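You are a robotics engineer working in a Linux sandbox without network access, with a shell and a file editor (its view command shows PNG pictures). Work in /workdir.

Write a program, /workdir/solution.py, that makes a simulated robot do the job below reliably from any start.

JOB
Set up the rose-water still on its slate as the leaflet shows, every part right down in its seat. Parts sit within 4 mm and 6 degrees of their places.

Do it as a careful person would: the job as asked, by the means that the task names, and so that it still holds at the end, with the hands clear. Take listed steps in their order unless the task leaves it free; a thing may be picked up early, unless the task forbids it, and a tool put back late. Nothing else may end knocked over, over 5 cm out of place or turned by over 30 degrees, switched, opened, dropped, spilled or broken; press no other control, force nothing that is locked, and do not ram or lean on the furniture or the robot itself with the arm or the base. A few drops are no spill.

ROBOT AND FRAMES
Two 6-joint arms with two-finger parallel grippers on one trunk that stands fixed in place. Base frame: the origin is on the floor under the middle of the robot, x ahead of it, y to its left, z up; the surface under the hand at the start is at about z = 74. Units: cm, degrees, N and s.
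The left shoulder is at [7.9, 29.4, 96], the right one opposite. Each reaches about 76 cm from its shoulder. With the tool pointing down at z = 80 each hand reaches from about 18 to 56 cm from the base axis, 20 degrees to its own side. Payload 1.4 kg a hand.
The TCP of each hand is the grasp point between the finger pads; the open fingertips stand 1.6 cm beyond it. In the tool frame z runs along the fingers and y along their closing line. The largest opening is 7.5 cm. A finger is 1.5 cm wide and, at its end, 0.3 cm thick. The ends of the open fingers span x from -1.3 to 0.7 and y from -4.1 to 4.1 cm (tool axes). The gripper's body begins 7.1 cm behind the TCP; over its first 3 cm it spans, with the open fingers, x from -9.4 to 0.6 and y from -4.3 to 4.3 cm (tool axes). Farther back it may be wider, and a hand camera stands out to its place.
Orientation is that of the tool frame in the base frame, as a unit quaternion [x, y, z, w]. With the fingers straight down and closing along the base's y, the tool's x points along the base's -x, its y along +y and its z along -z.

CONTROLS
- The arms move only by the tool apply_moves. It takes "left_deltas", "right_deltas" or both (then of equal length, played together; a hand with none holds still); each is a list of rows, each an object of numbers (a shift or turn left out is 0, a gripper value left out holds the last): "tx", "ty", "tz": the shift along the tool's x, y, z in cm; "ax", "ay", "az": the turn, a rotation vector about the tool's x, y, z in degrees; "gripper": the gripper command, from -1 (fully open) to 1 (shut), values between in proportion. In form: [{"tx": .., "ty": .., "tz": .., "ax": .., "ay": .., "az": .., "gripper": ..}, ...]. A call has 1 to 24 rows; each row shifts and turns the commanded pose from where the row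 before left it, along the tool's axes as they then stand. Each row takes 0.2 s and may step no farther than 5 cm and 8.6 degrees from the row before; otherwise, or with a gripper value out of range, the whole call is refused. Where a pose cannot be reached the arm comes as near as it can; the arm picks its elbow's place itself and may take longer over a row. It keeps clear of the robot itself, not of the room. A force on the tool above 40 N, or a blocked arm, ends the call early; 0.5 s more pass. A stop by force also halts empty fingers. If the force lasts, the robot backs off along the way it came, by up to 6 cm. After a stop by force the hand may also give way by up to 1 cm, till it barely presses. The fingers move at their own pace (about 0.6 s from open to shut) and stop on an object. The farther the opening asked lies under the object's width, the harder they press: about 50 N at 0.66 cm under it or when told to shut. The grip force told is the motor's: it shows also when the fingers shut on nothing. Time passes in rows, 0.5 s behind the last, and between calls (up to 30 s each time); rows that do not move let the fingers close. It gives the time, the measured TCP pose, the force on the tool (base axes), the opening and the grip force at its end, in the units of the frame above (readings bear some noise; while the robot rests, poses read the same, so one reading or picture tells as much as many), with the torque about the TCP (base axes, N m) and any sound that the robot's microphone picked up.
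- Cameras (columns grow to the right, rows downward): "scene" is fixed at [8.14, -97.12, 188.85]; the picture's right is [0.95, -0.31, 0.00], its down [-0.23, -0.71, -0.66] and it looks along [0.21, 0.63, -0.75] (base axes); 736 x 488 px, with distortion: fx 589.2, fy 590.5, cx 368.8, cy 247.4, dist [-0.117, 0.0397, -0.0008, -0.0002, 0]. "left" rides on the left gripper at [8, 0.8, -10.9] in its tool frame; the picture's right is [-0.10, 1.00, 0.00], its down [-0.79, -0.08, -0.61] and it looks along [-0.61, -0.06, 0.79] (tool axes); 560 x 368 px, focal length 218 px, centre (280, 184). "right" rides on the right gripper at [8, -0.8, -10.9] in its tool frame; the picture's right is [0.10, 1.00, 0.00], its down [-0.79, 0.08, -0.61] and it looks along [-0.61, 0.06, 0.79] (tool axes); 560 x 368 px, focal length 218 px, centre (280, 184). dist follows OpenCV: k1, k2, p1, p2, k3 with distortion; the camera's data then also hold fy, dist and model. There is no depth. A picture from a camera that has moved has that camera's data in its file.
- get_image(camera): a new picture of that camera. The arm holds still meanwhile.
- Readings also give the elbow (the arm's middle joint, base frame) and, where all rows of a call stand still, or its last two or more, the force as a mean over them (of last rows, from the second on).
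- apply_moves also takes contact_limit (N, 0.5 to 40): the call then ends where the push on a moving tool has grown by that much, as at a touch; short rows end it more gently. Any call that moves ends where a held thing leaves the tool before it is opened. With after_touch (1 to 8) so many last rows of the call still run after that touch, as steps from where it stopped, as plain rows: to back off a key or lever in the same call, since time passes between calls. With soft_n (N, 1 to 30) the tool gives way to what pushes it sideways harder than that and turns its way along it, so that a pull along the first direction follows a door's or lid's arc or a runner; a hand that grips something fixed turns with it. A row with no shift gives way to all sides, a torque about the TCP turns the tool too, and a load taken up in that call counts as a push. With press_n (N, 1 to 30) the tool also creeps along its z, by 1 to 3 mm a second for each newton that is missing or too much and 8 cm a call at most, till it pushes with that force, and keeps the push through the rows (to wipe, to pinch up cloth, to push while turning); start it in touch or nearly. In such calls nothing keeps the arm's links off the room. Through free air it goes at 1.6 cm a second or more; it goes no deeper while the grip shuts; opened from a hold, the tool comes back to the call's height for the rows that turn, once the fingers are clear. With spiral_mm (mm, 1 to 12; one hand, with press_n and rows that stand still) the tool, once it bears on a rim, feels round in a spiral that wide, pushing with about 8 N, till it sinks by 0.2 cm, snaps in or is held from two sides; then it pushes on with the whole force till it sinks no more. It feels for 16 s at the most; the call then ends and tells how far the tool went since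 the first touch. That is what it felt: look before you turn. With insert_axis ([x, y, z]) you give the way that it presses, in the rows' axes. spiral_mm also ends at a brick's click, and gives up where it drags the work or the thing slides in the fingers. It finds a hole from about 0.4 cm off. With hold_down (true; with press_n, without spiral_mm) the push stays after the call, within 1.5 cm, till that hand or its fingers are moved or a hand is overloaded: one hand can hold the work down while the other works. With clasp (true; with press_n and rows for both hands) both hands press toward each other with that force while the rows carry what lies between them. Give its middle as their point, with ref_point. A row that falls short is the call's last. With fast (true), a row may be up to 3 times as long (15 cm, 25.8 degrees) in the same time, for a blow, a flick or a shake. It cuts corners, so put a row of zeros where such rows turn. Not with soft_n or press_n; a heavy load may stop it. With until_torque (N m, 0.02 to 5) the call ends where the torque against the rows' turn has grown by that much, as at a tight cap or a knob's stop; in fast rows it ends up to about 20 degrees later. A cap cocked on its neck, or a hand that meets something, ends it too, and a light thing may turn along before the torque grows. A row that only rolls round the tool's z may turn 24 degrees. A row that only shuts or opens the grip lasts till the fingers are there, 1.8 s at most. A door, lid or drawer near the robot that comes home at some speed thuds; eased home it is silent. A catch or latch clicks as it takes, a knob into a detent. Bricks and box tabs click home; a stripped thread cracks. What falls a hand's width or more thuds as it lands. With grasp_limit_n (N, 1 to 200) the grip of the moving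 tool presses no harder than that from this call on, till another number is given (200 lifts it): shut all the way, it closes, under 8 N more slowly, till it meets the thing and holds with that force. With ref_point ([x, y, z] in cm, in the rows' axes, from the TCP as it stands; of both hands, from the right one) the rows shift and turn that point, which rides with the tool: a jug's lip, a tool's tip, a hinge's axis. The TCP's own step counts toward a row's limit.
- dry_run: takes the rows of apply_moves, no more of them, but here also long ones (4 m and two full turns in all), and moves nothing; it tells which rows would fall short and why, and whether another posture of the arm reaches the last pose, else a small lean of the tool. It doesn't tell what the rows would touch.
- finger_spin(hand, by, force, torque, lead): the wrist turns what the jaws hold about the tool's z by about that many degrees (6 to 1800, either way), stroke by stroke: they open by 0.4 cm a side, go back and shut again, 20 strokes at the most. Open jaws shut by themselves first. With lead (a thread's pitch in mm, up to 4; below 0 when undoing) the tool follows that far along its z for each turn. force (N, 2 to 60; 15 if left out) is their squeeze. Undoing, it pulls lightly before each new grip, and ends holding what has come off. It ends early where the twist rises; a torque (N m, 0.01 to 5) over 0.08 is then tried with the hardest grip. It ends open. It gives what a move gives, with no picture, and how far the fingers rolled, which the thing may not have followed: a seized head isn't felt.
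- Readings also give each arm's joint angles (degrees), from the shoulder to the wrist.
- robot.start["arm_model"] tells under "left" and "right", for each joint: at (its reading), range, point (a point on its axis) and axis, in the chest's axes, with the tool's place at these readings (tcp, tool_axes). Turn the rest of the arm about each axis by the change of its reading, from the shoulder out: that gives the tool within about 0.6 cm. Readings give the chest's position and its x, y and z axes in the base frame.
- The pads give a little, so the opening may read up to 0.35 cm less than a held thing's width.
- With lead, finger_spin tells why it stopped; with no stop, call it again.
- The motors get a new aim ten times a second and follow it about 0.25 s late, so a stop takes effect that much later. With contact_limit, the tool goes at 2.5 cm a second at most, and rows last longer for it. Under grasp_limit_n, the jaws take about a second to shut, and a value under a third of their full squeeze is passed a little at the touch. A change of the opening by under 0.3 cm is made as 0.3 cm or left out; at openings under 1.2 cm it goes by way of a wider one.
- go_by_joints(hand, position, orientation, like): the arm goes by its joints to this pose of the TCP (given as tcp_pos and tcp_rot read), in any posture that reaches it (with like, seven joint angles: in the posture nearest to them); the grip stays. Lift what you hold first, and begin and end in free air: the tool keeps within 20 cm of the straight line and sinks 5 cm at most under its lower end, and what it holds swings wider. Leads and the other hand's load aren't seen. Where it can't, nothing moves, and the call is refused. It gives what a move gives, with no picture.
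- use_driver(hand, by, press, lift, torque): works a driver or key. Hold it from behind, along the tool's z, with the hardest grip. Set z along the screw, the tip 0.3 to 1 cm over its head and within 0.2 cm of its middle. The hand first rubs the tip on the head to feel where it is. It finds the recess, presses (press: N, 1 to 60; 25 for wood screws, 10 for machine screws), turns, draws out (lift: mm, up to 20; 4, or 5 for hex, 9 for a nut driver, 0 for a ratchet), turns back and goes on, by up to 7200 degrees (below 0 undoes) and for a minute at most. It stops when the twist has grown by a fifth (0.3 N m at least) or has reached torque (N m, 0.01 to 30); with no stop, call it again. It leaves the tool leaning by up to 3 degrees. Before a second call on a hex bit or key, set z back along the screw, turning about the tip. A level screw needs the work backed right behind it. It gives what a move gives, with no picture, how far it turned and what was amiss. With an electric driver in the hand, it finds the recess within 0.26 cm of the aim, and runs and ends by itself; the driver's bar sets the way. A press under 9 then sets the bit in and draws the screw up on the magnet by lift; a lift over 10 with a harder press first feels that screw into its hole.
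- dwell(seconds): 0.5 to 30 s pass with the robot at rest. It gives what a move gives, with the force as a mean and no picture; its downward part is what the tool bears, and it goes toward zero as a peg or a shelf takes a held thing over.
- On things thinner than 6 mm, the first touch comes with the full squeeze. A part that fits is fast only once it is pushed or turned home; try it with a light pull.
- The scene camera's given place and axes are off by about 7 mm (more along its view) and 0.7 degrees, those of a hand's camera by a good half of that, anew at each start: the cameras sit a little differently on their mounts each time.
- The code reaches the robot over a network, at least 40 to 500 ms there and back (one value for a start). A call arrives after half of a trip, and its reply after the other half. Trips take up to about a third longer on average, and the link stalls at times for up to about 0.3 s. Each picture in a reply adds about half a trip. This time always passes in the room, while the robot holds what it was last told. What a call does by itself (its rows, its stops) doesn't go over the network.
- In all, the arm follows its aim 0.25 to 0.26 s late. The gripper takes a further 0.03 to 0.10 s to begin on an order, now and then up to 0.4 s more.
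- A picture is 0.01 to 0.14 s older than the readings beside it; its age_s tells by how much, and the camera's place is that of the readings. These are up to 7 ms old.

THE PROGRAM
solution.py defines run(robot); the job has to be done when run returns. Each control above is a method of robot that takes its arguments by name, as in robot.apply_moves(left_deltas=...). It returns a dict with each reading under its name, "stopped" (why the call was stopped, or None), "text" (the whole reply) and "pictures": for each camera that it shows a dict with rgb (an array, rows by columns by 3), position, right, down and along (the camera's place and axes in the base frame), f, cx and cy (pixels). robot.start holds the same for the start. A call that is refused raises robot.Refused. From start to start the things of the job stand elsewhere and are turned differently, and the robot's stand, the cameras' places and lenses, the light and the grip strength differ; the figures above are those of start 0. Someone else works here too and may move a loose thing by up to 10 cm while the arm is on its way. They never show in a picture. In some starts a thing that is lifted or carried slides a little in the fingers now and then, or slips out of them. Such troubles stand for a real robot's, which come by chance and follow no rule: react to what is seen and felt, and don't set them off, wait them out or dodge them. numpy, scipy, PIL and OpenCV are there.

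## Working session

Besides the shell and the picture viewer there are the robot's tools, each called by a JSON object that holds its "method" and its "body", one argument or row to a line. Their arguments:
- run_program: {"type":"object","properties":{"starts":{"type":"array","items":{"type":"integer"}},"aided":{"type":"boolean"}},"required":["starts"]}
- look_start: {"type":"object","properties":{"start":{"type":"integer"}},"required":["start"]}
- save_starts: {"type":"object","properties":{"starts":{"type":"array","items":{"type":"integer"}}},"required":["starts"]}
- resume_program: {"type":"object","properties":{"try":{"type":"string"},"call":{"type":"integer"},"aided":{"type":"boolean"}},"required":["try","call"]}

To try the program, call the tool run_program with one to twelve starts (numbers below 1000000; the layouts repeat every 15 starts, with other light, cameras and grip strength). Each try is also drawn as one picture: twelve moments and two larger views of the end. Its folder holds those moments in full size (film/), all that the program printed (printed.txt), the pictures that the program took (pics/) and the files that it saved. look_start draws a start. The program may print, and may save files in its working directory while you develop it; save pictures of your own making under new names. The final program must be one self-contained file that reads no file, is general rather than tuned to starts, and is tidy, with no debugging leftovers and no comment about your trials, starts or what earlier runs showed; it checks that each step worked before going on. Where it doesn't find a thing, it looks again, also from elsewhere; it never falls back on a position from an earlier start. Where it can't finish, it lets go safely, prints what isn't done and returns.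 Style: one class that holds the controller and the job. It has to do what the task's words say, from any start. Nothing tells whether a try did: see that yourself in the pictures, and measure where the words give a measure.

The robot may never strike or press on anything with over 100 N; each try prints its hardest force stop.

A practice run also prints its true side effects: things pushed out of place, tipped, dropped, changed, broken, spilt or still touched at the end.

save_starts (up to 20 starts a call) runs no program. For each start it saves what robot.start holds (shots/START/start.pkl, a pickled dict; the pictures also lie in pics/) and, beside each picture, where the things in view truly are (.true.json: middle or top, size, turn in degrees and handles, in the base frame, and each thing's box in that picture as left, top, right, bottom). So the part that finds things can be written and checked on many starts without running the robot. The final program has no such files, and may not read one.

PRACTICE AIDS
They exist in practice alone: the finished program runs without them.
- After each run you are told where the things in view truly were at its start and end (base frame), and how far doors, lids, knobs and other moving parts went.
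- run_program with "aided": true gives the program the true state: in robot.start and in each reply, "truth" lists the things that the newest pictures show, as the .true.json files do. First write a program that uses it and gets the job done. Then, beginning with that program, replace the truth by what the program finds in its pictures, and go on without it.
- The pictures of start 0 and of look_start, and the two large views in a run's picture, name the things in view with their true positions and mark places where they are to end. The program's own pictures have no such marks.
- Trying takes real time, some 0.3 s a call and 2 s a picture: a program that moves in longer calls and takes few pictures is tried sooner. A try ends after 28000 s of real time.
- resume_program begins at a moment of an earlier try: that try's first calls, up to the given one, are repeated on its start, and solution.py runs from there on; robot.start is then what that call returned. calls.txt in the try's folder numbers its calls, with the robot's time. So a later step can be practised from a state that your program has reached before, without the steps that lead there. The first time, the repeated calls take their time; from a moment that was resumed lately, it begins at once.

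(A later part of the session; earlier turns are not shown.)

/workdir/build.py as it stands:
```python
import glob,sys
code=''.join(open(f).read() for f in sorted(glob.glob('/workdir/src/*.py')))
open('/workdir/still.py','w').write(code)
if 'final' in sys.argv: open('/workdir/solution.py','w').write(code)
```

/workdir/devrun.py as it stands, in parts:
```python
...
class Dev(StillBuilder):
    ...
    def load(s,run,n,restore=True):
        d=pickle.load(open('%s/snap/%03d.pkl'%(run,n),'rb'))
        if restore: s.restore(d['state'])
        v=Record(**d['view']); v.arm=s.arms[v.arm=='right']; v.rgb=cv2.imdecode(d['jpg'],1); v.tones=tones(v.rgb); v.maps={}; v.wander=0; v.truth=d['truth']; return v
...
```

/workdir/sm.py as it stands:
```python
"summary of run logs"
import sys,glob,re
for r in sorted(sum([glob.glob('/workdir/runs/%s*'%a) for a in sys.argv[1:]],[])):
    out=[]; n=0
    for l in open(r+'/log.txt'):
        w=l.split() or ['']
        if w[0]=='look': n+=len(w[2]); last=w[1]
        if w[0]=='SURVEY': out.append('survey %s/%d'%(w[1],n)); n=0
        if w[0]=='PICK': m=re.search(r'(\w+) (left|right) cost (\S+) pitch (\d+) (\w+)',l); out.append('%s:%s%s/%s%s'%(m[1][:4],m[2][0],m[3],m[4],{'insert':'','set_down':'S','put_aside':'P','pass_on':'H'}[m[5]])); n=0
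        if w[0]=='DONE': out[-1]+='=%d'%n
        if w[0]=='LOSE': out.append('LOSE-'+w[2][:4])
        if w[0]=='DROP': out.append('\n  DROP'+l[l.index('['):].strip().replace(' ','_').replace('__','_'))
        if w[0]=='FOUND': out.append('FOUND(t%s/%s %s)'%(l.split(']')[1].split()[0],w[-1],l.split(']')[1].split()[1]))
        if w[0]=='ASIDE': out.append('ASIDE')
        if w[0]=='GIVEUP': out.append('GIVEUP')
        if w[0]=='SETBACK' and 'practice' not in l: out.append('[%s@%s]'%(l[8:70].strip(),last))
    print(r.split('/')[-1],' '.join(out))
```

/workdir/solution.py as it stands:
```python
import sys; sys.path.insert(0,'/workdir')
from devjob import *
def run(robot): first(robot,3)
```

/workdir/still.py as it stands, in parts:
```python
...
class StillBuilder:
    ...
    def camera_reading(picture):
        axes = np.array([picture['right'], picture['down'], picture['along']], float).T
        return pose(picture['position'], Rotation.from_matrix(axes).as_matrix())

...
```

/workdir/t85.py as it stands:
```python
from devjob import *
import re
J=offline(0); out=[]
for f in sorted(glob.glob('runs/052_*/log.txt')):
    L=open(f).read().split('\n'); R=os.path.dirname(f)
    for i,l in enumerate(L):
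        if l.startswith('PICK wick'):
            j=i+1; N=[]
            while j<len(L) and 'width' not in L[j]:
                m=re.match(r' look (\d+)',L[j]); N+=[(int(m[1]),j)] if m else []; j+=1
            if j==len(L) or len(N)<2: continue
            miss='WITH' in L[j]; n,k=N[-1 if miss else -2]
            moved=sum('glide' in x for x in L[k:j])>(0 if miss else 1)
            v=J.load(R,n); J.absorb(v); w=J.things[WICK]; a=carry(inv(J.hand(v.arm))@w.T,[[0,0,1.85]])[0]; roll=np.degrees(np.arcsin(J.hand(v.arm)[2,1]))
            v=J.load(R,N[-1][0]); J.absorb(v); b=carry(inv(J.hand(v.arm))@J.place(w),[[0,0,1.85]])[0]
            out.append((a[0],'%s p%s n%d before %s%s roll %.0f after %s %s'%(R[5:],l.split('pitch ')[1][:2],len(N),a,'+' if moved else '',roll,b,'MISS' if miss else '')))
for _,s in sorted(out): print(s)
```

{"method": "run_program", "body": {
  "starts": [111,114,77,113],
  "aided": true
}}

```text
start 111: the program ran to its end; ended at 242 s after 124 calls; force stops 0; side effects: none; picture: runs/052_start111/film.png
truly, at the start (base frame, cm): spirit burner middle [41.7, 10.6, 75.6], turned 176.0 degrees; wick holder middle [61.8, -27.0, 77.9], turned -90.0 degrees; black stove ring middle [59.1, 24.1, 78.0], turned -122.0 degrees; copper boiler middle [40.2, 33.6, 78.4], turned -1.0 degrees; petal sieve middle [60.9, 43.0, 75.4], turned -109.0 degrees; petal column middle [69.3, 5.0, 76.9], turned 83.0 degrees; copper helmet middle [44.1, 19.9, 77.4], turned -91.0 degrees; receiving bottle middle [48.9, -26.0, 77.3], turned 41.0 degrees; steel drip cone middle [70.0, -12.1, 75.9], turned 143.0 degrees; black tripod middle [46.0, -53.9, 79.9], turned 40.0 degrees; cooler pot middle [32.8, -30.5, 77.8], turned 11.0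 degrees; cooling coil middle [73.4, -42.5, 79.9], turned 117.0 degrees; vapour pipe middle [34.6, -7.8, 79.7], turned -87.0 degrees; dial thermometer middle [54.8, -36.6, 75.5], turned 32.0 degrees; stepped rest middle [34.6, -7.8, 77.4], turned -87.0 degrees; slate base middle [54.8, -5.0, 75.3], turned -90.0 degrees
truly, at the end (base frame, cm): spirit burner middle [54.8, 2.5, 77.4], turned 156.0 degrees; wick holder middle [54.9, 2.5, 79.4], turned -60.0 degrees; black stove ring middle [59.1, 24.1, 78.0], turned -122.0 degrees; copper boiler middle [40.2, 33.6, 78.4], turned -1.0 degrees; petal sieve middle [60.9, 43.0, 75.4], turned -109.0 degrees; petal column middle [69.3, 5.0, 76.9], turned 83.0 degrees; copper helmet middle [44.1, 19.9, 77.4], turned -91.0 degrees; receiving bottle middle [54.8, -13.4, 79.1], turned 75.0 degrees; steel drip cone middle [70.0, -12.1, 75.9], turned 143.0 degrees; black tripod middle [46.0, -53.9, 79.9], turned 40.0 degrees; cooler pot middle [32.8, -30.5, 77.8], turned 11.0 degrees; cooling coil middle [73.4, -42.5, 79.9], turned 117.0 degrees; vapour pipe middle [34.6, -7.8, 79.7], turned -87.0 degrees; dial thermometer middle [54.8, -36.6, 75.5], turned 32.0 degrees; drilled rest middle [61.8, -36.8, 75.7], turned -90.0 degrees; stepped rest middle [34.6, -7.8, 77.4], turned -87.0 degrees

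start 114: the program ran to its end; ended at 242 s after 126 calls; force stops 0; side effects: none; picture: runs/052_start114/film.png
truly, at the start (base frame, cm): spirit burner middle [46.1, 14.9, 75.6], turned -92.0 degrees; wick holder middle [68.1, -25.1, 77.9], turned -79.0 degrees; black stove ring middle [67.1, 22.4, 78.0], turned -86.0 degrees; copper boiler middle [49.2, 39.2, 78.4], turned -41.0 degrees; petal sieve middle [55.6, 16.5, 75.4], turned 7.0 degrees; petal column middle [73.8, 35.6, 76.9], turned -179.0 degrees; copper helmet middle [43.9, 23.6, 77.4], turned -92.0 degrees; receiving bottle middle [44.1, -18.9, 77.3], turned -12.0 degrees; steel drip cone middle [52.5, -30.7, 75.9], turned -9.0 degrees; black tripod middle [52.8, -46.2, 79.9], turned 32.0 degrees; cooler pot middle [38.0, -36.9, 77.8], turned 131.0 degrees; cooling coil middle [72.1, -55.8, 79.9], turned 94.0 degrees; vapour pipe middle [44.2, -1.1, 79.7], turned -68.0 degrees; dial thermometer middle [51.4, -23.7, 75.5], turned -59.0 degrees
truly, at the end (base frame, cm): spirit burner middle [59.8, 2.5, 77.4], turned -62.0 degrees; wick holder middle [59.8, 2.5, 79.4], turned -30.0 degrees; black stove ring middle [67.1, 22.4, 78.0], turned -86.0 degrees; copper boiler middle [49.2, 39.2, 78.4], turned -41.0 degrees; petal sieve middle [55.6, 16.5, 75.4], turned 7.0 degrees; petal column middle [73.8, 35.6, 76.9], turned -179.0 degrees; receiving bottle middle [59.8, -13.4, 79.1], turned -8.0 degrees; steel drip cone middle [52.5, -30.7, 75.9], turned -9.0 degrees; black tripod middle [52.8, -46.2, 79.9], turned 32.0 degrees; cooler pot middle [38.0, -36.9, 77.8], turned 131.0 degrees; cooling coil middle [72.1, -55.8, 79.9], turned 94.0 degrees; vapour pipe middle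 [44.2, -1.1, 79.7], turned -68.0 degrees; dial thermometer middle [51.4, -23.7, 75.5], turned -59.0 degrees

start 77: the program ran to its end; ended at 261 s after 121 calls; force stops 0; side effects: none; picture: runs/052_start77/film.png
truly, at the start (base frame, cm): spirit burner middle [37.9, 6.1, 75.6], turned -25.0 degrees; wick holder middle [66.8, -32.0, 77.9], turned -90.0 degrees; black stove ring middle [67.0, 13.6, 78.0], turned -14.0 degrees; copper boiler middle [41.1, 33.5, 78.4], turned 150.0 degrees; petal sieve middle [50.7, 13.7, 75.4], turned 89.0 degrees; petal column middle [59.1, 30.0, 76.9], turned -16.0 degrees; copper helmet middle [39.4, 15.6, 77.4], turned -81.0 degrees; receiving bottle middle [39.2, -31.1, 77.3], turned 178.0 degrees; steel drip cone middle [73.1, -25.1, 75.9], turned -27.0 degrees; black tripod middle [46.2, -49.0, 79.9], turned -87.0 degrees; cooler pot middle [50.3, -34.1, 77.8], turned 53.0 degrees; cooling coil middle [59.0, -60.6, 79.9], turned -142.0 degrees; vapour pipe middle [40.5, -9.6, 79.7], turned -104.0 degrees; dial thermometer middle [62.0, -48.7, 75.0], turned 127.0 degrees; stepped rest middle [40.5, -9.7, 77.4], turned -104.0 degrees; slate base middle [59.8, -10.0, 75.3], turned -90.0 degrees
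truly, at the end (base frame, cm): spirit burner middle [59.8, -2.4, 77.4], turned -5.0 degrees; wick holder middle [59.8, -2.4, 79.4], turned -31.0 degrees; black stove ring middle [67.0, 13.6, 78.0], turned -14.0 degrees; copper boiler middle [41.1, 33.5, 78.4], turned 150.0 degrees; petal sieve middle [50.7, 13.7, 75.4], turned 89.0 degrees; petal column middle [59.1, 30.0, 76.9], turned -16.0 degrees; copper helmet middle [39.4, 15.6, 77.4], turned -81.0 degrees; receiving bottle middle [59.9, -18.5, 79.1], turned -174.0 degrees; steel drip cone middle [73.1, -25.1, 75.9], turned -27.0 degrees; black tripod middle [46.2, -49.0, 79.9], turned -87.0 degrees; cooler pot middle [50.3, -34.1, 77.8], turned 53.0 degrees; cooling coil middle [59.0, -60.6, 79.9], turned -142.0 degrees; vapour pipe middle [40.5, -9.6, 79.7], turned -104.0 degrees; dial thermometer middle [62.0, -48.7, 75.0], turned 127.0 degrees; stepped rest middle [40.5, -9.7, 77.4], turned -104.0 degrees

start 113: the program ran to its end; ended at 273 s after 131 calls; force stops 0; side effects: none; picture: runs/052_start113/film.png
truly, at the start (base frame, cm): spirit burner middle [40.0, 17.7, 75.6], turned -115.0 degrees; wick holder middle [73.6, -22.6, 77.9], turned -101.0 degrees; black stove ring middle [69.1, 25.7, 78.0], turned -68.0 degrees; copper boiler middle [52.4, 43.4, 78.4], turned -86.0 degrees; petal sieve middle [53.7, 22.3, 75.4], turned 174.0 degrees; petal column middle [39.8, 42.3, 76.9], turned -164.0 degrees; copper helmet middle [40.2, 27.4, 77.4], turned -82.0 degrees; receiving bottle middle [39.4, -19.1, 77.3], turned 116.0 degrees; steel drip cone middle [76.1, -39.6, 75.3], turned 71.0 degrees; black tripod middle [46.0, -44.9, 79.9], turned 84.0 degrees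; cooler pot middle [44.1, -30.1, 77.8], turned -76.0 degrees; cooling coil middle [59.0, -48.0, 79.9], turned -99.0 degrees; vapour pipe middle [40.0, 0.5, 79.7], turned -86.0 degrees; dial thermometer middle [48.5, -10.5, 75.5], turned 76.0 degrees
truly, at the end (base frame, cm): spirit burner middle [59.8, 7.5, 77.4], turned -124.0 degrees; wick holder middle [59.8, 7.4, 79.4], turned -81.0 degrees; black stove ring middle [69.1, 25.7, 78.0], turned -68.0 degrees; copper boiler middle [52.4, 43.4, 78.4], turned -86.0 degrees; petal sieve middle [53.7, 22.3, 75.4], turned 174.0 degrees; petal column middle [39.8, 42.3, 76.9], turned -164.0 degrees; copper helmet middle [40.2, 27.4, 77.4], turned -82.0 degrees; receiving bottle middle [59.8, -8.5, 79.1], turned 117.0 degrees; steel drip cone middle [76.1, -39.6, 75.3], turned 71.0 degrees; black tripod middle [46.0, -44.9, 79.9], turned 84.0 degrees; cooler pot middle [44.1, -30.1, 77.8], turned -76.0 degrees; cooling coil middle [59.0, -48.0, 79.9], turned -99.0 degrees; vapour pipe middle [40.0, 0.5, 79.7], turned -86.0 degrees; dial thermometer middle [48.5, -10.5, 75.5], turned 76.0 degrees
```

```bash
cd /workdir && python3 sm.py 052; sed -i "s|glob.glob('runs/04\[23\]_\*/log.txt')+glob.glob('runs/03\[368\]_\*/log.txt')|glob.glob('runs/052_*/log.txt')|" t85.py && python3 t85.py; for f in runs/052_*/log.txt; do grep -B5 "DONE wick" $f | cut -c1-150; done
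```

```text
052_start111 survey 134/0 burn:l1.1/45=12 bott:r0.4/44=12 hold:r2.8/50=13
052_start113 FOUND(t62/62 0.52) survey 216/3 burn:l1.5/44=12 bott:r0.6/44=12 hold:r3.8/60=12
052_start114 survey 135/0 burn:l1.9/34=13 bott:r0.5/45=12 hold:r3.5/50=12
052_start77 survey 145/0 burn:r1.7/44=12 bott:r0.4/44=12 hold:r3.3/55=12
052_start111 p50 n5 before [0.09 0.16 1.06] roll -1 after [0.07 0.01 1.06] 
052_start77 p55 n4 before [ 0.25 -0.02  1.1 ] roll 0 after [ 0.48 -0.01  0.95] 
052_start114 p50 n4 before [ 0.34 -0.11  0.95] roll -0 after [ 0.51 -0.    0.85] 
052_start113 p60 n4 before [0.35 0.07 0.98] roll -0 after [0.29 0.01 1.07] 
  glide err [-0.01 -0.13 -0.23] 0.5 off [-0.01 -0.15  0.52] tilt 0.5
 look 49 rl 0.60/37 0.52/14 off [ 0.   -0.04  0.56] tilt 0.4 true c[54.8, 2.5, 80.0] foot 78.6 tilt 1
  glide err [ 0.07 -0.14 -0.06] 0.1 off [ 0.02 -0.13 -0.12] tilt 0.2
  glide err [-0.13 -0.08 -0.3 ] 0.3 off [ 0.02 -0.13 -0.12] tilt 0.2
 look 51 rl 0.64/26 0.70/13 off [ 0.02 -0.   -0.04] tilt 0.2 true c[54.9, 2.5, 79.4] foot 78.0 tilt 0
DONE wick holder off [ 0.02 -0.   -0.04] tilt 0.2
  rub off [-0.29 -0.16  0.13] tilt 1.3
 look 51 rl 0.69/27 0.35/5 off [-0.18 -0.14  0.11] tilt 1.7 true c[59.6, 7.4, 79.6] foot 78.2 tilt 1
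  glide err [-0.12 -0.12 -0.12] 0.2 off [-0.17 -0.1  -0.17] tilt 0.3
  glide err [ 0.03 -0.23 -0.58] 0.8 off [-0.17 -0.1  -0.17] tilt 0.3
 look 53 rl 0.63/28 0.49/6 off [ 0.02 -0.02 -0.04] tilt 0.1 true c[59.8, 7.4, 79.4] foot 78.0 tilt 0
DONE wick holder off [ 0.02 -0.02 -0.04] tilt 0.1
  glide err [-0.12 -0.16 -0.37] 0.4 off [-0.12 -0.16  0.38] tilt 0.4
 look 49 rl 0.70/39 0.55/5 off [-0.09 -0.05  0.45] tilt 0.1 true c[59.7, 2.4, 79.9] foot 78.4 tilt 1
  glide err [ 0.15 -0.11 -0.01] 0.3 off [ 0.18 -0.13 -0.06] tilt 0.1
  glide err [ 0.08 -0.26 -0.41] 0.7 off [ 0.18 -0.13 -0.06] tilt 0.1
 look 51 rl 0.63/30 0.53/6 off [ 0.03 -0.03 -0.02] tilt 0.2 true c[59.8, 2.5, 79.4] foot 78.0 tilt 0
DONE wick holder off [ 0.03 -0.03 -0.02] tilt 0.2
  rub off [-0.36 -0.02  0.02] tilt 1.4
 look 48 rl 0.69/29 0.43/4 off [-0.2  -0.07  0.1 ] tilt 1.0 true c[59.7, -2.5, 79.6] foot 78.1 tilt 1
  glide err [-0.06 -0.07 -0.06] 0.2 off [-0.12 -0.12 -0.11] tilt 0.1
  glide err [-0.07  0.02 -0.35] 0.2 off [-0.12 -0.12 -0.11] tilt 0.1
 look 50* rl 0.72/33 0.38/8 off [-0.01  0.03  0.01] tilt 0.2 true c[59.8, -2.4, 79.4] foot 78.0 tilt 0
DONE wick holder off [-0.01  0.03  0.01] tilt 0.2
```

```bash
cd /workdir && python3 build.py final && wc -l solution.py && awk 'length>120' solution.py | wc -l && python3 -m pyflakes solution.py; diff solution.py final_051.py; tail -20 solution.py; free -g
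```

```text
2416 solution.py
0
707d706
< SNUG = {WICK: 0.12}  # for a low collar the fingertips go this much nearer to what it stands on
2060c2059
<                 goal = pose(-SNUG.get(thing.name, 0) * axis[2] * Z) @ self.place(thing) @ plan.grip
---
>                 goal = self.place(thing) @ plan.grip

    def undone(self):
        return [name for name in STEPS if name not in self.seated]

    def work(self):
        try:
            self.survey()
            for name in STEPS:
                self.move(self.things[name], early=True)
            for _ in range(len(STEPS) + 6):
                for name in self.undone()[:1]:
                    self.move(self.things[name])
        except Exception as trouble:
            print(f'Giving up: {trouble}.')
        self.stand_back()
        print('Not seated: ' + ', '.join(self.undone()) + '.' if self.undone() else 'The still is set up.')


def run(robot):
    StillBuilder(robot).work()
               total        used        free      shared  buff/cache   available
Mem:               3           0           3           0           0           3
Swap:              0           0           0
python3.13: No module named pyflakes
```

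{"method": "run_program", "body": {
  "starts": [117,118,119,120,121,122]
}}

```text
start 117: the program ran to its end; ended at 858 s after 479 calls; force stops 0; side effects: none; picture: runs/053_start117/film.png
truly, at the start (base frame, cm): spirit burner middle [42.5, 20.6, 75.6], turned -102.0 degrees; wick holder middle [61.6, -15.0, 77.9], turned -90.0 degrees; black stove ring middle [57.4, 30.6, 78.0], turned -112.0 degrees; copper boiler middle [40.7, 56.5, 78.4], turned 46.0 degrees; petal sieve middle [62.1, 52.3, 75.4], turned 145.0 degrees; petal column middle [77.8, 42.0, 76.9], turned -118.0 degrees; copper helmet middle [33.4, 24.3, 77.4], turned 6.0 degrees; receiving bottle middle [42.4, 4.7, 77.3], turned -76.0 degrees; steel drip cone middle [55.8, -21.2, 75.9], turned -139.0 degrees; black tripod middle [46.3, -33.1, 79.9], turned -72.0 degrees; cooler pot middle [44.9, -16.2, 77.8], turned 7.0 degrees; cooling coil middle [77.5, -25.1, 79.9], turned -172.0 degrees; vapour pipe middle [34.9, 1.4, 79.7], turned -83.0 degrees; dial thermometer middle [30.5, -22.0, 75.5], turned -160.0 degrees; stepped rest middle [34.9, 1.4, 77.4], turned -83.0 degrees; slate base middle [54.8, 5.0, 75.3], turned -90.0 degrees
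truly, at the end (base frame, cm): spirit burner middle [54.8, 12.5, 77.4], turned -124.0 degrees; black stove ring middle [54.8, 12.5, 79.8], turned -140.0 degrees; copper boiler middle [54.8, 12.5, 87.2], turned -92.0 degrees; petal column middle [54.8, 12.4, 93.7], turned -144.0 degrees; copper helmet middle [54.8, 12.3, 99.2], turned 15.0 degrees; receiving bottle middle [54.9, -3.5, 79.1], turned -125.0 degrees; black tripod middle [54.8, -3.5, 81.7], turned -90.0 degrees; cooler pot middle [54.8, -3.7, 90.8], turned 1.0 degrees; cooling coil middle [54.9, -3.7, 91.7], turned -149.0 degrees; vapour pipe middle [54.8, 4.3, 101.5], turned -90.0 degrees; dial thermometer middle [54.8, 12.4, 106.6], turned -120.0 degrees; drilled rest middle [61.5, -24.7, 75.7], turned -90.0 degrees; stepped rest middle [34.8, 1.5, 77.4], turned -84.0 degrees
The still is set up.

start 118: the program ran to its end; ended at 995 s after 500 calls; force stops 0; side effects: none; picture: runs/053_start118/film.png
truly, at the start (base frame, cm): spirit burner middle [35.6, 22.3, 75.6], turned 54.0 degrees; wick holder middle [61.2, -17.0, 77.9], turned -88.0 degrees; black stove ring middle [59.8, 31.2, 78.0], turned -94.0 degrees; copper boiler middle [47.6, 51.9, 78.4], turned -36.0 degrees; petal sieve middle [48.5, 28.9, 75.4], turned 66.0 degrees; petal column middle [79.6, 32.8, 76.9], turned 148.0 degrees; copper helmet middle [37.0, 33.4, 77.4], turned -110.0 degrees; receiving bottle middle [41.1, -23.3, 77.3], turned 6.0 degrees; steel drip cone middle [36.8, -16.8, 75.9], turned -128.0 degrees; black tripod middle [49.0, -35.8, 79.9], turned -82.0 degrees; cooler pot middle [50.7, -21.9, 77.8], turned 14.0 degrees; cooling coil middle [77.6, -27.4, 79.9], turned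 -33.0 degrees; vapour pipe middle [35.7, 3.3, 79.7], turned -75.0 degrees; dial thermometer middle [38.5, -33.0, 75.5], turned 95.0 degrees; stepped rest middle [35.7, 3.3, 77.4], turned -75.0 degrees; drilled rest middle [61.5, -26.8, 75.7], turned -88.0 degrees
truly, at the end (base frame, cm): black stove ring middle [54.9, 12.5, 79.8], turned -107.0 degrees; copper boiler middle [54.8, 12.6, 87.2], turned -92.0 degrees; petal column middle [54.8, 12.5, 93.7], turned 125.0 degrees; copper helmet middle [54.8, 12.6, 99.2], turned -133.0 degrees; receiving bottle middle [54.8, -3.4, 79.1], turned 26.0 degrees; steel drip cone middle [54.7, -3.5, 82.5], turned -118.0 degrees; black tripod middle [54.9, -3.5, 81.7], turned -90.0 degrees; cooler pot middle [54.9, -3.4, 90.8], turned 27.0 degrees; cooling coil middle [54.9, -3.4, 91.7], turned -3.0 degrees; vapour pipe middle [54.9, 4.6, 101.5], turned -90.0 degrees; dial thermometer middle [54.9, 12.7, 106.6], turned 135.0 degrees; drilled rest middle [61.4, -26.8, 75.7], turned -87.0 degrees; stepped rest middle [35.7, 3.3, 77.4], turned -75.0 degrees
The still is set up.

start 119: the program ran to its end; ended at 969 s after 512 calls; force stops 0; side effects: none; picture: runs/053_start119/film.png
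truly, at the start (base frame, cm): spirit burner middle [49.3, 32.3, 75.6], turned -140.0 degrees; wick holder middle [61.8, -17.0, 77.9], turned -90.0 degrees; black stove ring middle [66.2, 28.7, 78.0], turned 0.0 degrees; copper boiler middle [39.4, 46.0, 78.4], turned -178.0 degrees; petal sieve middle [56.8, 50.7, 75.4], turned 26.0 degrees; petal column middle [76.1, 43.3, 76.9], turned -68.0 degrees; copper helmet middle [38.4, 27.7, 77.4], turned -57.0 degrees; receiving bottle middle [33.2, -19.4, 77.3], turned -165.0 degrees; steel drip cone middle [47.6, -23.6, 75.9], turned 110.0 degrees; black tripod middle [38.3, -35.0, 79.9], turned 163.0 degrees; cooler pot middle [51.4, -36.4, 77.8], turned -104.0 degrees; cooling coil middle [71.9, -41.7, 79.9], turned -135.0 degrees; vapour pipe middle [40.0, -3.5, 79.7], turned -82.0 degrees; dial thermometer middle [54.2, -24.4, 75.5], turned 38.0 degrees; drilled rest middle [61.8, -26.8, 75.7], turned -90.0 degrees
truly, at the end (base frame, cm): black stove ring middle [54.8, 12.5, 79.8], turned 1.0 degrees; copper boiler middle [54.6, 12.5, 87.2], turned 91.0 degrees; petal column middle [54.6, 12.5, 93.7], turned -112.0 degrees; copper helmet middle [54.7, 12.5, 99.2], turned -87.0 degrees; receiving bottle middle [54.8, -3.5, 79.1], turned -175.0 degrees; black tripod middle [54.9, -3.5, 81.7], turned 150.0 degrees; cooler pot middle [54.9, -3.5, 90.8], turned -96.0 degrees; cooling coil middle [54.9, -3.5, 91.7], turned -92.0 degrees; vapour pipe middle [54.8, 4.5, 101.5], turned -90.0 degrees; dial thermometer middle [54.9, 12.5, 106.6], turned 67.0 degrees; drilled rest middle [61.8, -26.8, 75.7], turned -90.0 degrees
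Setback: the petal column isn't where it was.
The still is set up.

start 120: the program ran to its end; ended at 932 s after 529 calls; force stops 0; side effects: none; picture: runs/053_start120/film.png
truly, at the start (base frame, cm): spirit burner middle [34.0, 17.0, 75.6], turned -85.0 degrees; wick holder middle [66.5, -20.5, 77.9], turned -90.0 degrees; black stove ring middle [60.6, 25.6, 78.0], turned 0.0 degrees; copper boiler middle [46.5, 43.3, 78.4], turned -141.0 degrees; petal sieve middle [46.0, 23.6, 75.4], turned 92.0 degrees; petal column middle [63.4, 49.8, 76.9], turned 87.0 degrees; copper helmet middle [35.5, 27.7, 77.4], turned -85.0 degrees; receiving bottle middle [37.2, -37.7, 77.3], turned 175.0 degrees; steel drip cone middle [44.2, -33.0, 75.9], turned 127.0 degrees; black tripod middle [42.7, -49.6, 79.9], turned -137.0 degrees; cooler pot middle [33.3, -14.9, 77.8], turned -178.0 degrees; cooling coil middle [51.9, -24.0, 79.9], turned -92.0 degrees; vapour pipe middle [38.3, 2.3, 79.7], turned -65.0 degrees; dial thermometer middle [65.9, -4.0, 75.5], turned -69.0 degrees; stepped rest middle [38.3, 2.3, 77.4], turned -65.0 degrees; slate base middle [54.8, 0.0, 75.3], turned -90.0 degrees
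truly, at the end (base frame, cm): black stove ring middle [54.8, 7.6, 79.8], turned -8.0 degrees; copper boiler middle [54.7, 7.6, 87.2], turned 89.0 degrees; petal column middle [54.7, 7.7, 93.7], turned 47.0 degrees; copper helmet middle [54.7, 7.6, 99.2], turned -117.0 degrees; receiving bottle middle [54.8, -8.4, 79.1], turned -144.0 degrees; steel drip cone middle [54.8, -8.4, 82.5], turned 157.0 degrees; black tripod middle [54.8, -8.5, 81.7], turned -90.0 degrees; cooler pot middle [54.9, -8.5, 90.8], turned -177.0 degrees; cooling coil middle [54.8, -8.4, 91.7], turned -81.0 degrees; vapour pipe middle [54.8, -0.4, 101.5], turned -89.0 degrees; dial thermometer middle [54.7, 7.5, 106.6], turned -90.0 degrees; stepped rest middle [38.2, 2.2, 77.4], turned -66.0 degrees
Setback: the petal sieve isn't where it was.
The still is set up.

start 121: the program ran to its end; ended at 863 s after 492 calls; force stops 0; side effects: none; picture: runs/053_start121/film.png
truly, at the start (base frame, cm): spirit burner middle [36.0, 48.0, 75.6], turned 105.0 degrees; wick holder middle [61.8, -17.0, 77.9], turned -90.0 degrees; black stove ring middle [58.6, 28.6, 78.0], turned -87.0 degrees; copper boiler middle [49.2, 51.5, 78.4], turned 0.0 degrees; petal sieve middle [47.7, 36.0, 75.4], turned 107.0 degrees; petal column middle [64.2, 40.6, 76.9], turned 36.0 degrees; copper helmet middle [35.4, 29.4, 77.4], turned 101.0 degrees; receiving bottle middle [52.3, -36.1, 77.3], turned -1.0 degrees; steel drip cone middle [69.4, -25.2, 75.9], turned -57.0 degrees; black tripod middle [39.7, -38.6, 79.9], turned 114.0 degrees; cooler pot middle [36.3, -24.8, 77.8], turned 83.0 degrees; cooling coil middle [67.9, -36.2, 79.9], turned 8.0 degrees; vapour pipe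 middle [38.0, 6.9, 79.7], turned -72.0 degrees; dial thermometer middle [67.7, -16.7, 75.5], turned 88.0 degrees; stepped rest middle [38.0, 6.9, 77.4], turned -72.0 degrees; drilled rest middle [61.8, -26.8, 75.7], turned -90.0 degrees
truly, at the end (base frame, cm): black stove ring middle [54.9, 12.5, 79.8], turned -94.0 degrees; copper boiler middle [54.9, 12.5, 87.2], turned -90.0 degrees; petal column middle [54.8, 12.5, 93.7], turned 9.0 degrees; copper helmet middle [54.9, 12.5, 99.2], turned 89.0 degrees; receiving bottle middle [54.8, -3.4, 79.1], turned 98.0 degrees; black tripod middle [54.8, -3.5, 81.7], turned 149.0 degrees; cooler pot middle [54.8, -3.5, 90.8], turned 97.0 degrees; cooling coil middle [54.8, -3.5, 91.7], turned 35.0 degrees; vapour pipe middle [54.8, 4.5, 101.5], turned -90.0 degrees; dial thermometer middle [54.9, 12.5, 106.6], turned 104.0 degrees; stepped rest middle [37.9, 6.9, 77.4], turned -73.0 degrees; drilled rest middle [61.8, -26.8, 75.7], turned -90.0 degrees
The still is set up.

start 122: the program ran to its end; ended at 995 s after 492 calls; force stops 0; side effects: none; picture: runs/053_start122/film.png
truly, at the start (base frame, cm): spirit burner middle [37.9, 6.1, 75.6], turned -25.0 degrees; wick holder middle [66.8, -32.0, 77.9], turned -90.0 degrees; black stove ring middle [67.0, 13.6, 78.0], turned -14.0 degrees; copper boiler middle [41.1, 33.5, 78.4], turned 150.0 degrees; petal sieve middle [50.7, 13.7, 75.4], turned 89.0 degrees; petal column middle [59.1, 30.0, 76.9], turned -16.0 degrees; copper helmet middle [39.4, 15.6, 77.4], turned -81.0 degrees; receiving bottle middle [39.2, -31.1, 77.3], turned 178.0 degrees; steel drip cone middle [73.1, -25.1, 75.9], turned -27.0 degrees; black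 tripod middle [46.2, -49.0, 79.9], turned -87.0 degrees; cooler pot middle [50.3, -34.1, 77.8], turned 53.0 degrees; cooling coil middle [59.0, -60.6, 79.9], turned -142.0 degrees; vapour pipe middle [40.5, -9.6, 79.7], turned -104.0 degrees; dial thermometer middle [62.0, -48.7, 75.0], turned 127.0 degrees
truly, at the end (base frame, cm): spirit burner middle [59.8, -2.5, 77.4], turned -2.0 degrees; black stove ring middle [59.8, -2.5, 79.8], turned -46.0 degrees; copper boiler middle [59.7, -2.5, 87.2], turned 91.0 degrees; petal column middle [59.6, -2.5, 93.7], turned -45.0 degrees; copper helmet middle [59.6, -2.5, 99.2], turned -108.0 degrees; receiving bottle middle [59.9, -18.5, 79.1], turned -168.0 degrees; steel drip cone middle [59.9, -18.5, 82.5], turned -28.0 degrees; black tripod middle [59.8, -18.5, 81.7], turned -90.0 degrees; cooler pot middle [59.8, -18.4, 90.8], turned 79.0 degrees; cooling coil middle [59.8, -18.4, 91.7], turned -107.0 degrees; vapour pipe middle [59.7, -10.5, 101.5], turned -89.0 degrees; dial thermometer middle [59.7, -2.5, 106.6], turned -12.0 degrees; stepped rest middle [40.3, -9.8, 77.4], turned -105.0 degrees
The still is set up.
```

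```bash
cd /workdir && cp solution.py final_053.py && cat sheet.py && ls runs/053_start117 runs/053_start117/film && ls runs/053_start117/pics | head -20 && ls runs/053_start117/pics | wc -l && head -30 runs/053_start117/calls.txt
```

```text
"sheet.py RUN n n n ... : the program's own pictures, upright"
import sys,glob,cv2,numpy as np
rows=[]
for spec in sys.argv[1:]:
    run,ns=spec.split(':'); t=[]
    for n in ns.split(','):
        f=sorted(glob.glob('/workdir/runs/%s/pics/*.png'%run))[int(n)+2]; im=cv2.resize(cv2.imread(f)[::-1,::-1][40:330,110:450],(272,232)); cv2.putText(im,run[-3:]+':'+n+f.split('_')[-1][0],(3,16),0,.5,(255,0,0),2); t.append(im)
    rows.append(np.hstack(t+[0*t[0]]*(6-len(t))))
cv2.imwrite('/workdir/v/a.png',np.vstack(rows))
runs/053_start117:
calls.txt
film
film.png
pics
printed.txt
solution.py

runs/053_start117/film:
00_0s.png
01_31s.png
02_55s.png
03_126s.png
04_165s.png
05_213s.png
06_270s.png
07_337s.png
08_418s.png
09_591s.png
10_729s.png
11_858s.png
000_left.json
000_left.png
000_right.json
000_right.png
000_scene.json
000_scene.png
005_left.json
005_left.png
008_left.json
008_left.png
010_left.json
010_left.png
013_left.json
013_left.png
015_left.json
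015_left.png
018_left.json
018_left.png
020_left.json
020_left.png
388
1 11.7 s apply_moves
2 12.9 s apply_moves
3 15.5 s apply_moves
4 15.6 s get_image
5 19.4 s apply_moves
6 19.4 s get_image
7 22.3 s apply_moves
8 22.4 s get_image
9 25.1 s apply_moves
10 25.2 s get_image
11 28.9 s apply_moves
12 29.0 s get_image
13 31.2 s apply_moves
14 31.3 s get_image
15 34.2 s apply_moves
16 34.3 s get_image
17 36.8 s apply_moves
18 38.0 s apply_moves
19 39.2 s apply_moves
20 39.3 s get_image
21 42.9 s apply_moves
22 43.0 s get_image
23 45.9 s apply_moves
24 46.0 s get_image
25 48.6 s apply_moves
26 48.7 s get_image
27 52.5 s apply_moves
28 52.6 s get_image
29 54.9 s apply_moves
30 55.0 s get_image
```

View /workdir/runs/053_start117/film.png

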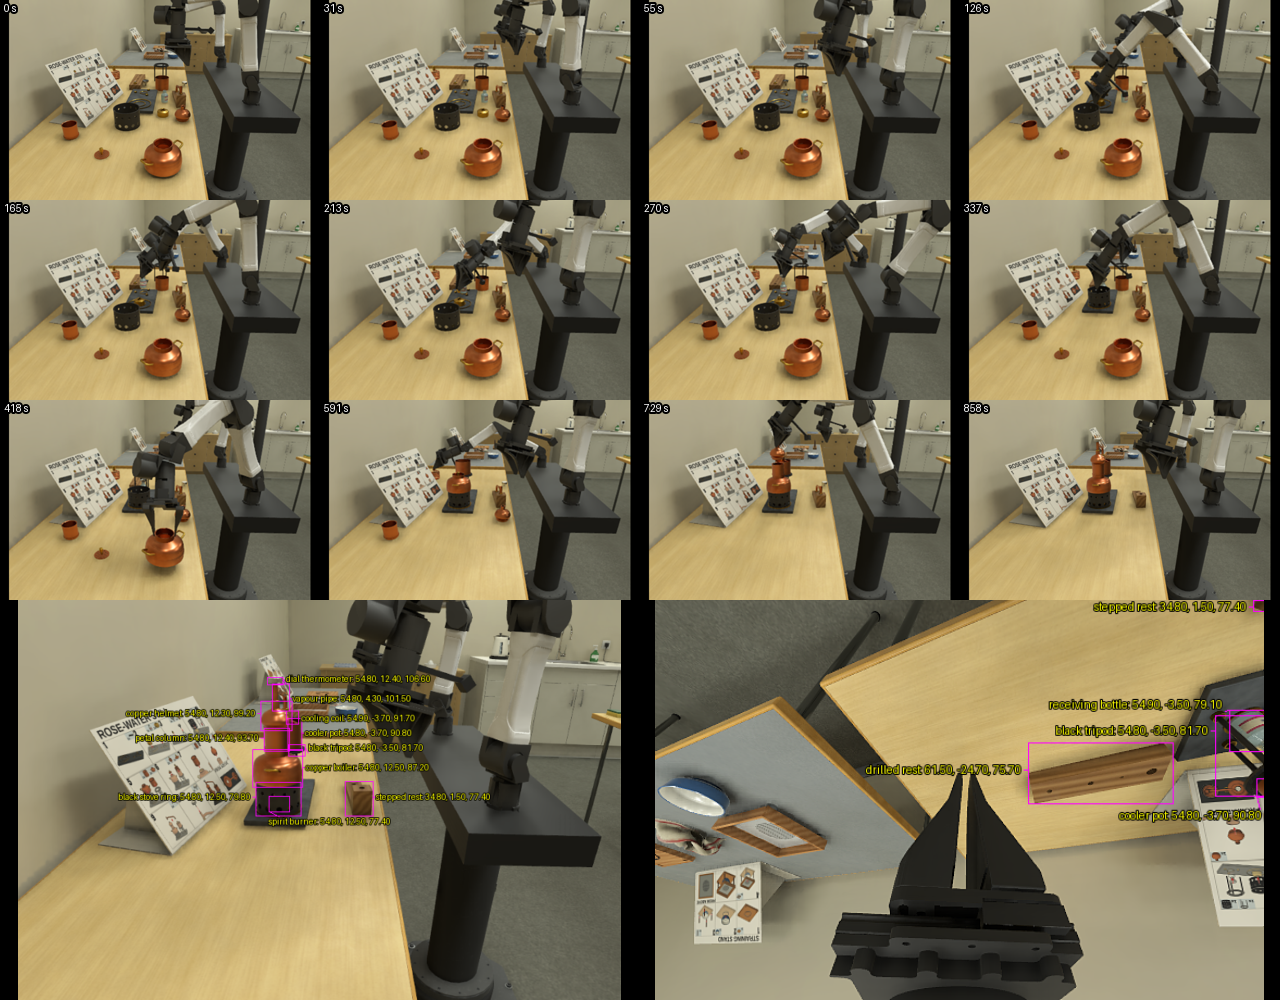

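```bash
cd /workdir && cat runs/053_start117/pics/005_left.json; grep -n "^STEPS" -A3 solution.py; cat > hid.py <<'E'
"hid.py RUN x y z : crops of all own pictures near a seat"
import sys,glob,json,cv2,numpy as np
run=sys.argv[1]; p=np.array(list(map(float,sys.argv[2:5]))); lo,hi=map(float,sys.argv[5:7])
fs=sorted(glob.glob(f'runs/{run}/pics/*.json')); t=[]
for f in fs[int(lo*len(fs)):int(hi*len(fs))]:
    c=json.load(open(f)); 
    if 'scene' in f: continue
    d=p-np.array(c['position']); z=d@c['along']
    if z<3 or np.linalg.norm(d)>34: continue
    u=c['cx']+c['f']*(d@c['right'])/z; v=c['cy']+c['f']*(d@c['down'])/z
    if not(20<u<540 and 20<v<348): continue
    im=cv2.imread(f[:-4]+'png'); r=int(c['f']*6/z)
    cr=cv2.resize(cv2.getRectSubPix(im,(2*r,2*r),(u,v)),(180,180),interpolation=cv2.INTER_CUBIC)[::-1,::-1].copy()
    cv2.putText(cr,f.split('/')[-1][:5],(3,14),0,.5,(255,0,0),2); t.append(cr)
t=t[:42]
while len(t)%7: t.append(0*t[0])
cv2.imwrite('v/a.png',np.vstack([np.hstack(t[i:i+7]) for i in range(0,len(t),7)]))
E
python3 hid.py 053_start117 54.8 12.5 84 0.15 0.75
```

```text
{"position": [22.07, 37.2, 111.1], "right": [-0.2811, 0.9594, 0.0231], "down": [0.6222, 0.1639, 0.7655], "along": [0.7306, 0.2295, -0.643], "f": 217.8, "cx": 280.0, "cy": 184.0, "age_s": 0.036}651:STEPS = {s.part: s for s in (
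652-    step(BURNER, SLATE, -7.5, 1.96, 3, 0.5), step(BOTTLE, SLATE, 8.5, 1.9, 3.5, 0.5),
653-    step(WICK, BURNER, 0, 2.12, 3.5, 1.0), step(CONE, BOTTLE, 0, 4.75, 4.3, 1.8),
654-    step(STOVE, SLATE, -7.5, 1.89, 7.5, 0.5), step(TRIPOD, SLATE, 8.5, 1.82, 11, 0.8, turns=3),
```

View /workdir/v/a.png

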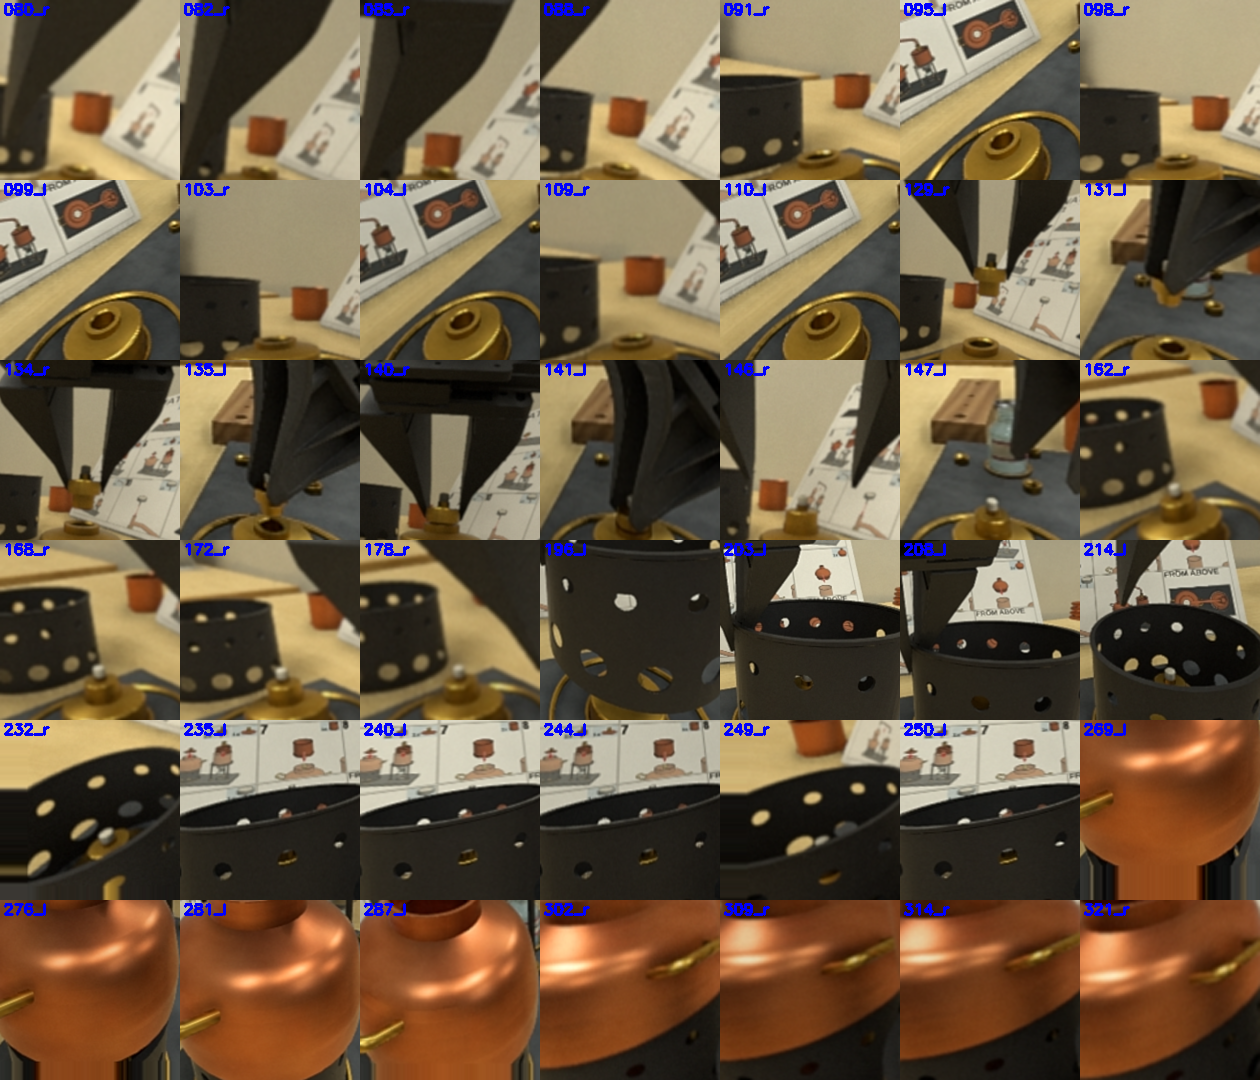

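```bash
cd /workdir && cat > hid.py <<'E'
"hid.py OUT dy z r lo hi RUN:x:y ... : crops of own pictures near a seat"
import sys,glob,json,cv2,numpy as np
out=sys.argv[1]; dy,z0,R,lo,hi=map(float,sys.argv[2:7]); rows=[]; N=12; S=116
for spec in sys.argv[7:]:
    run,x,y=spec.split(':'); p=np.array([float(x),float(y)+dy,z0])
    fs=sorted(glob.glob(f'runs/{run}/pics/*.json')); t=[]
    for f in fs[int(lo*len(fs)):int(hi*len(fs))]:
        c=json.load(open(f))
        if 'scene' in f: continue
        d=p-np.array(c['position']); z=d@c['along']
        if z<3 or np.linalg.norm(d)>34: continue
        u=c['cx']+c['f']*(d@c['right'])/z; v=c['cy']+c['f']*(d@c['down'])/z
        if not(20<u<540 and 20<v<348): continue
        im=cv2.imread(f[:-4]+'png'); r=int(c['f']*R/z)
        cr=cv2.resize(cv2.getRectSubPix(im,(2*r,2*r),(u,v)),(S,S),interpolation=cv2.INTER_CUBIC)[::-1,::-1].copy()
        cv2.putText(cr,run[-3:]+':'+f.split('/')[-1][:5],(2,11),0,.38,(255,0,0),1); t.append(cr)
    if len(t)>2*N: t=[t[int(i)] for i in np.linspace(0,len(t)-1,2*N)]
    while len(t)%N: t.append(0*t[0])
    rows+=[np.hstack(t[i:i+N]) for i in range(0,len(t),N)]
cv2.imwrite(out,np.vstack(rows))
E
R="053_start117:54.8:5 053_start118:54.8:5 053_start119:54.8:5 053_start120:54.8:0 053_start121:54.8:5 053_start122:59.8:-10"
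python3 hid.py v/a.png 7.5 79.4 4 0.24 0.46 $R; python3 hid.py v/b.png 7.5 91 5 0.58 0.80 $R; python3 hid.py v/c.png -8.5 82 5 0.33 0.55 $R
```

```text
(no output)
```

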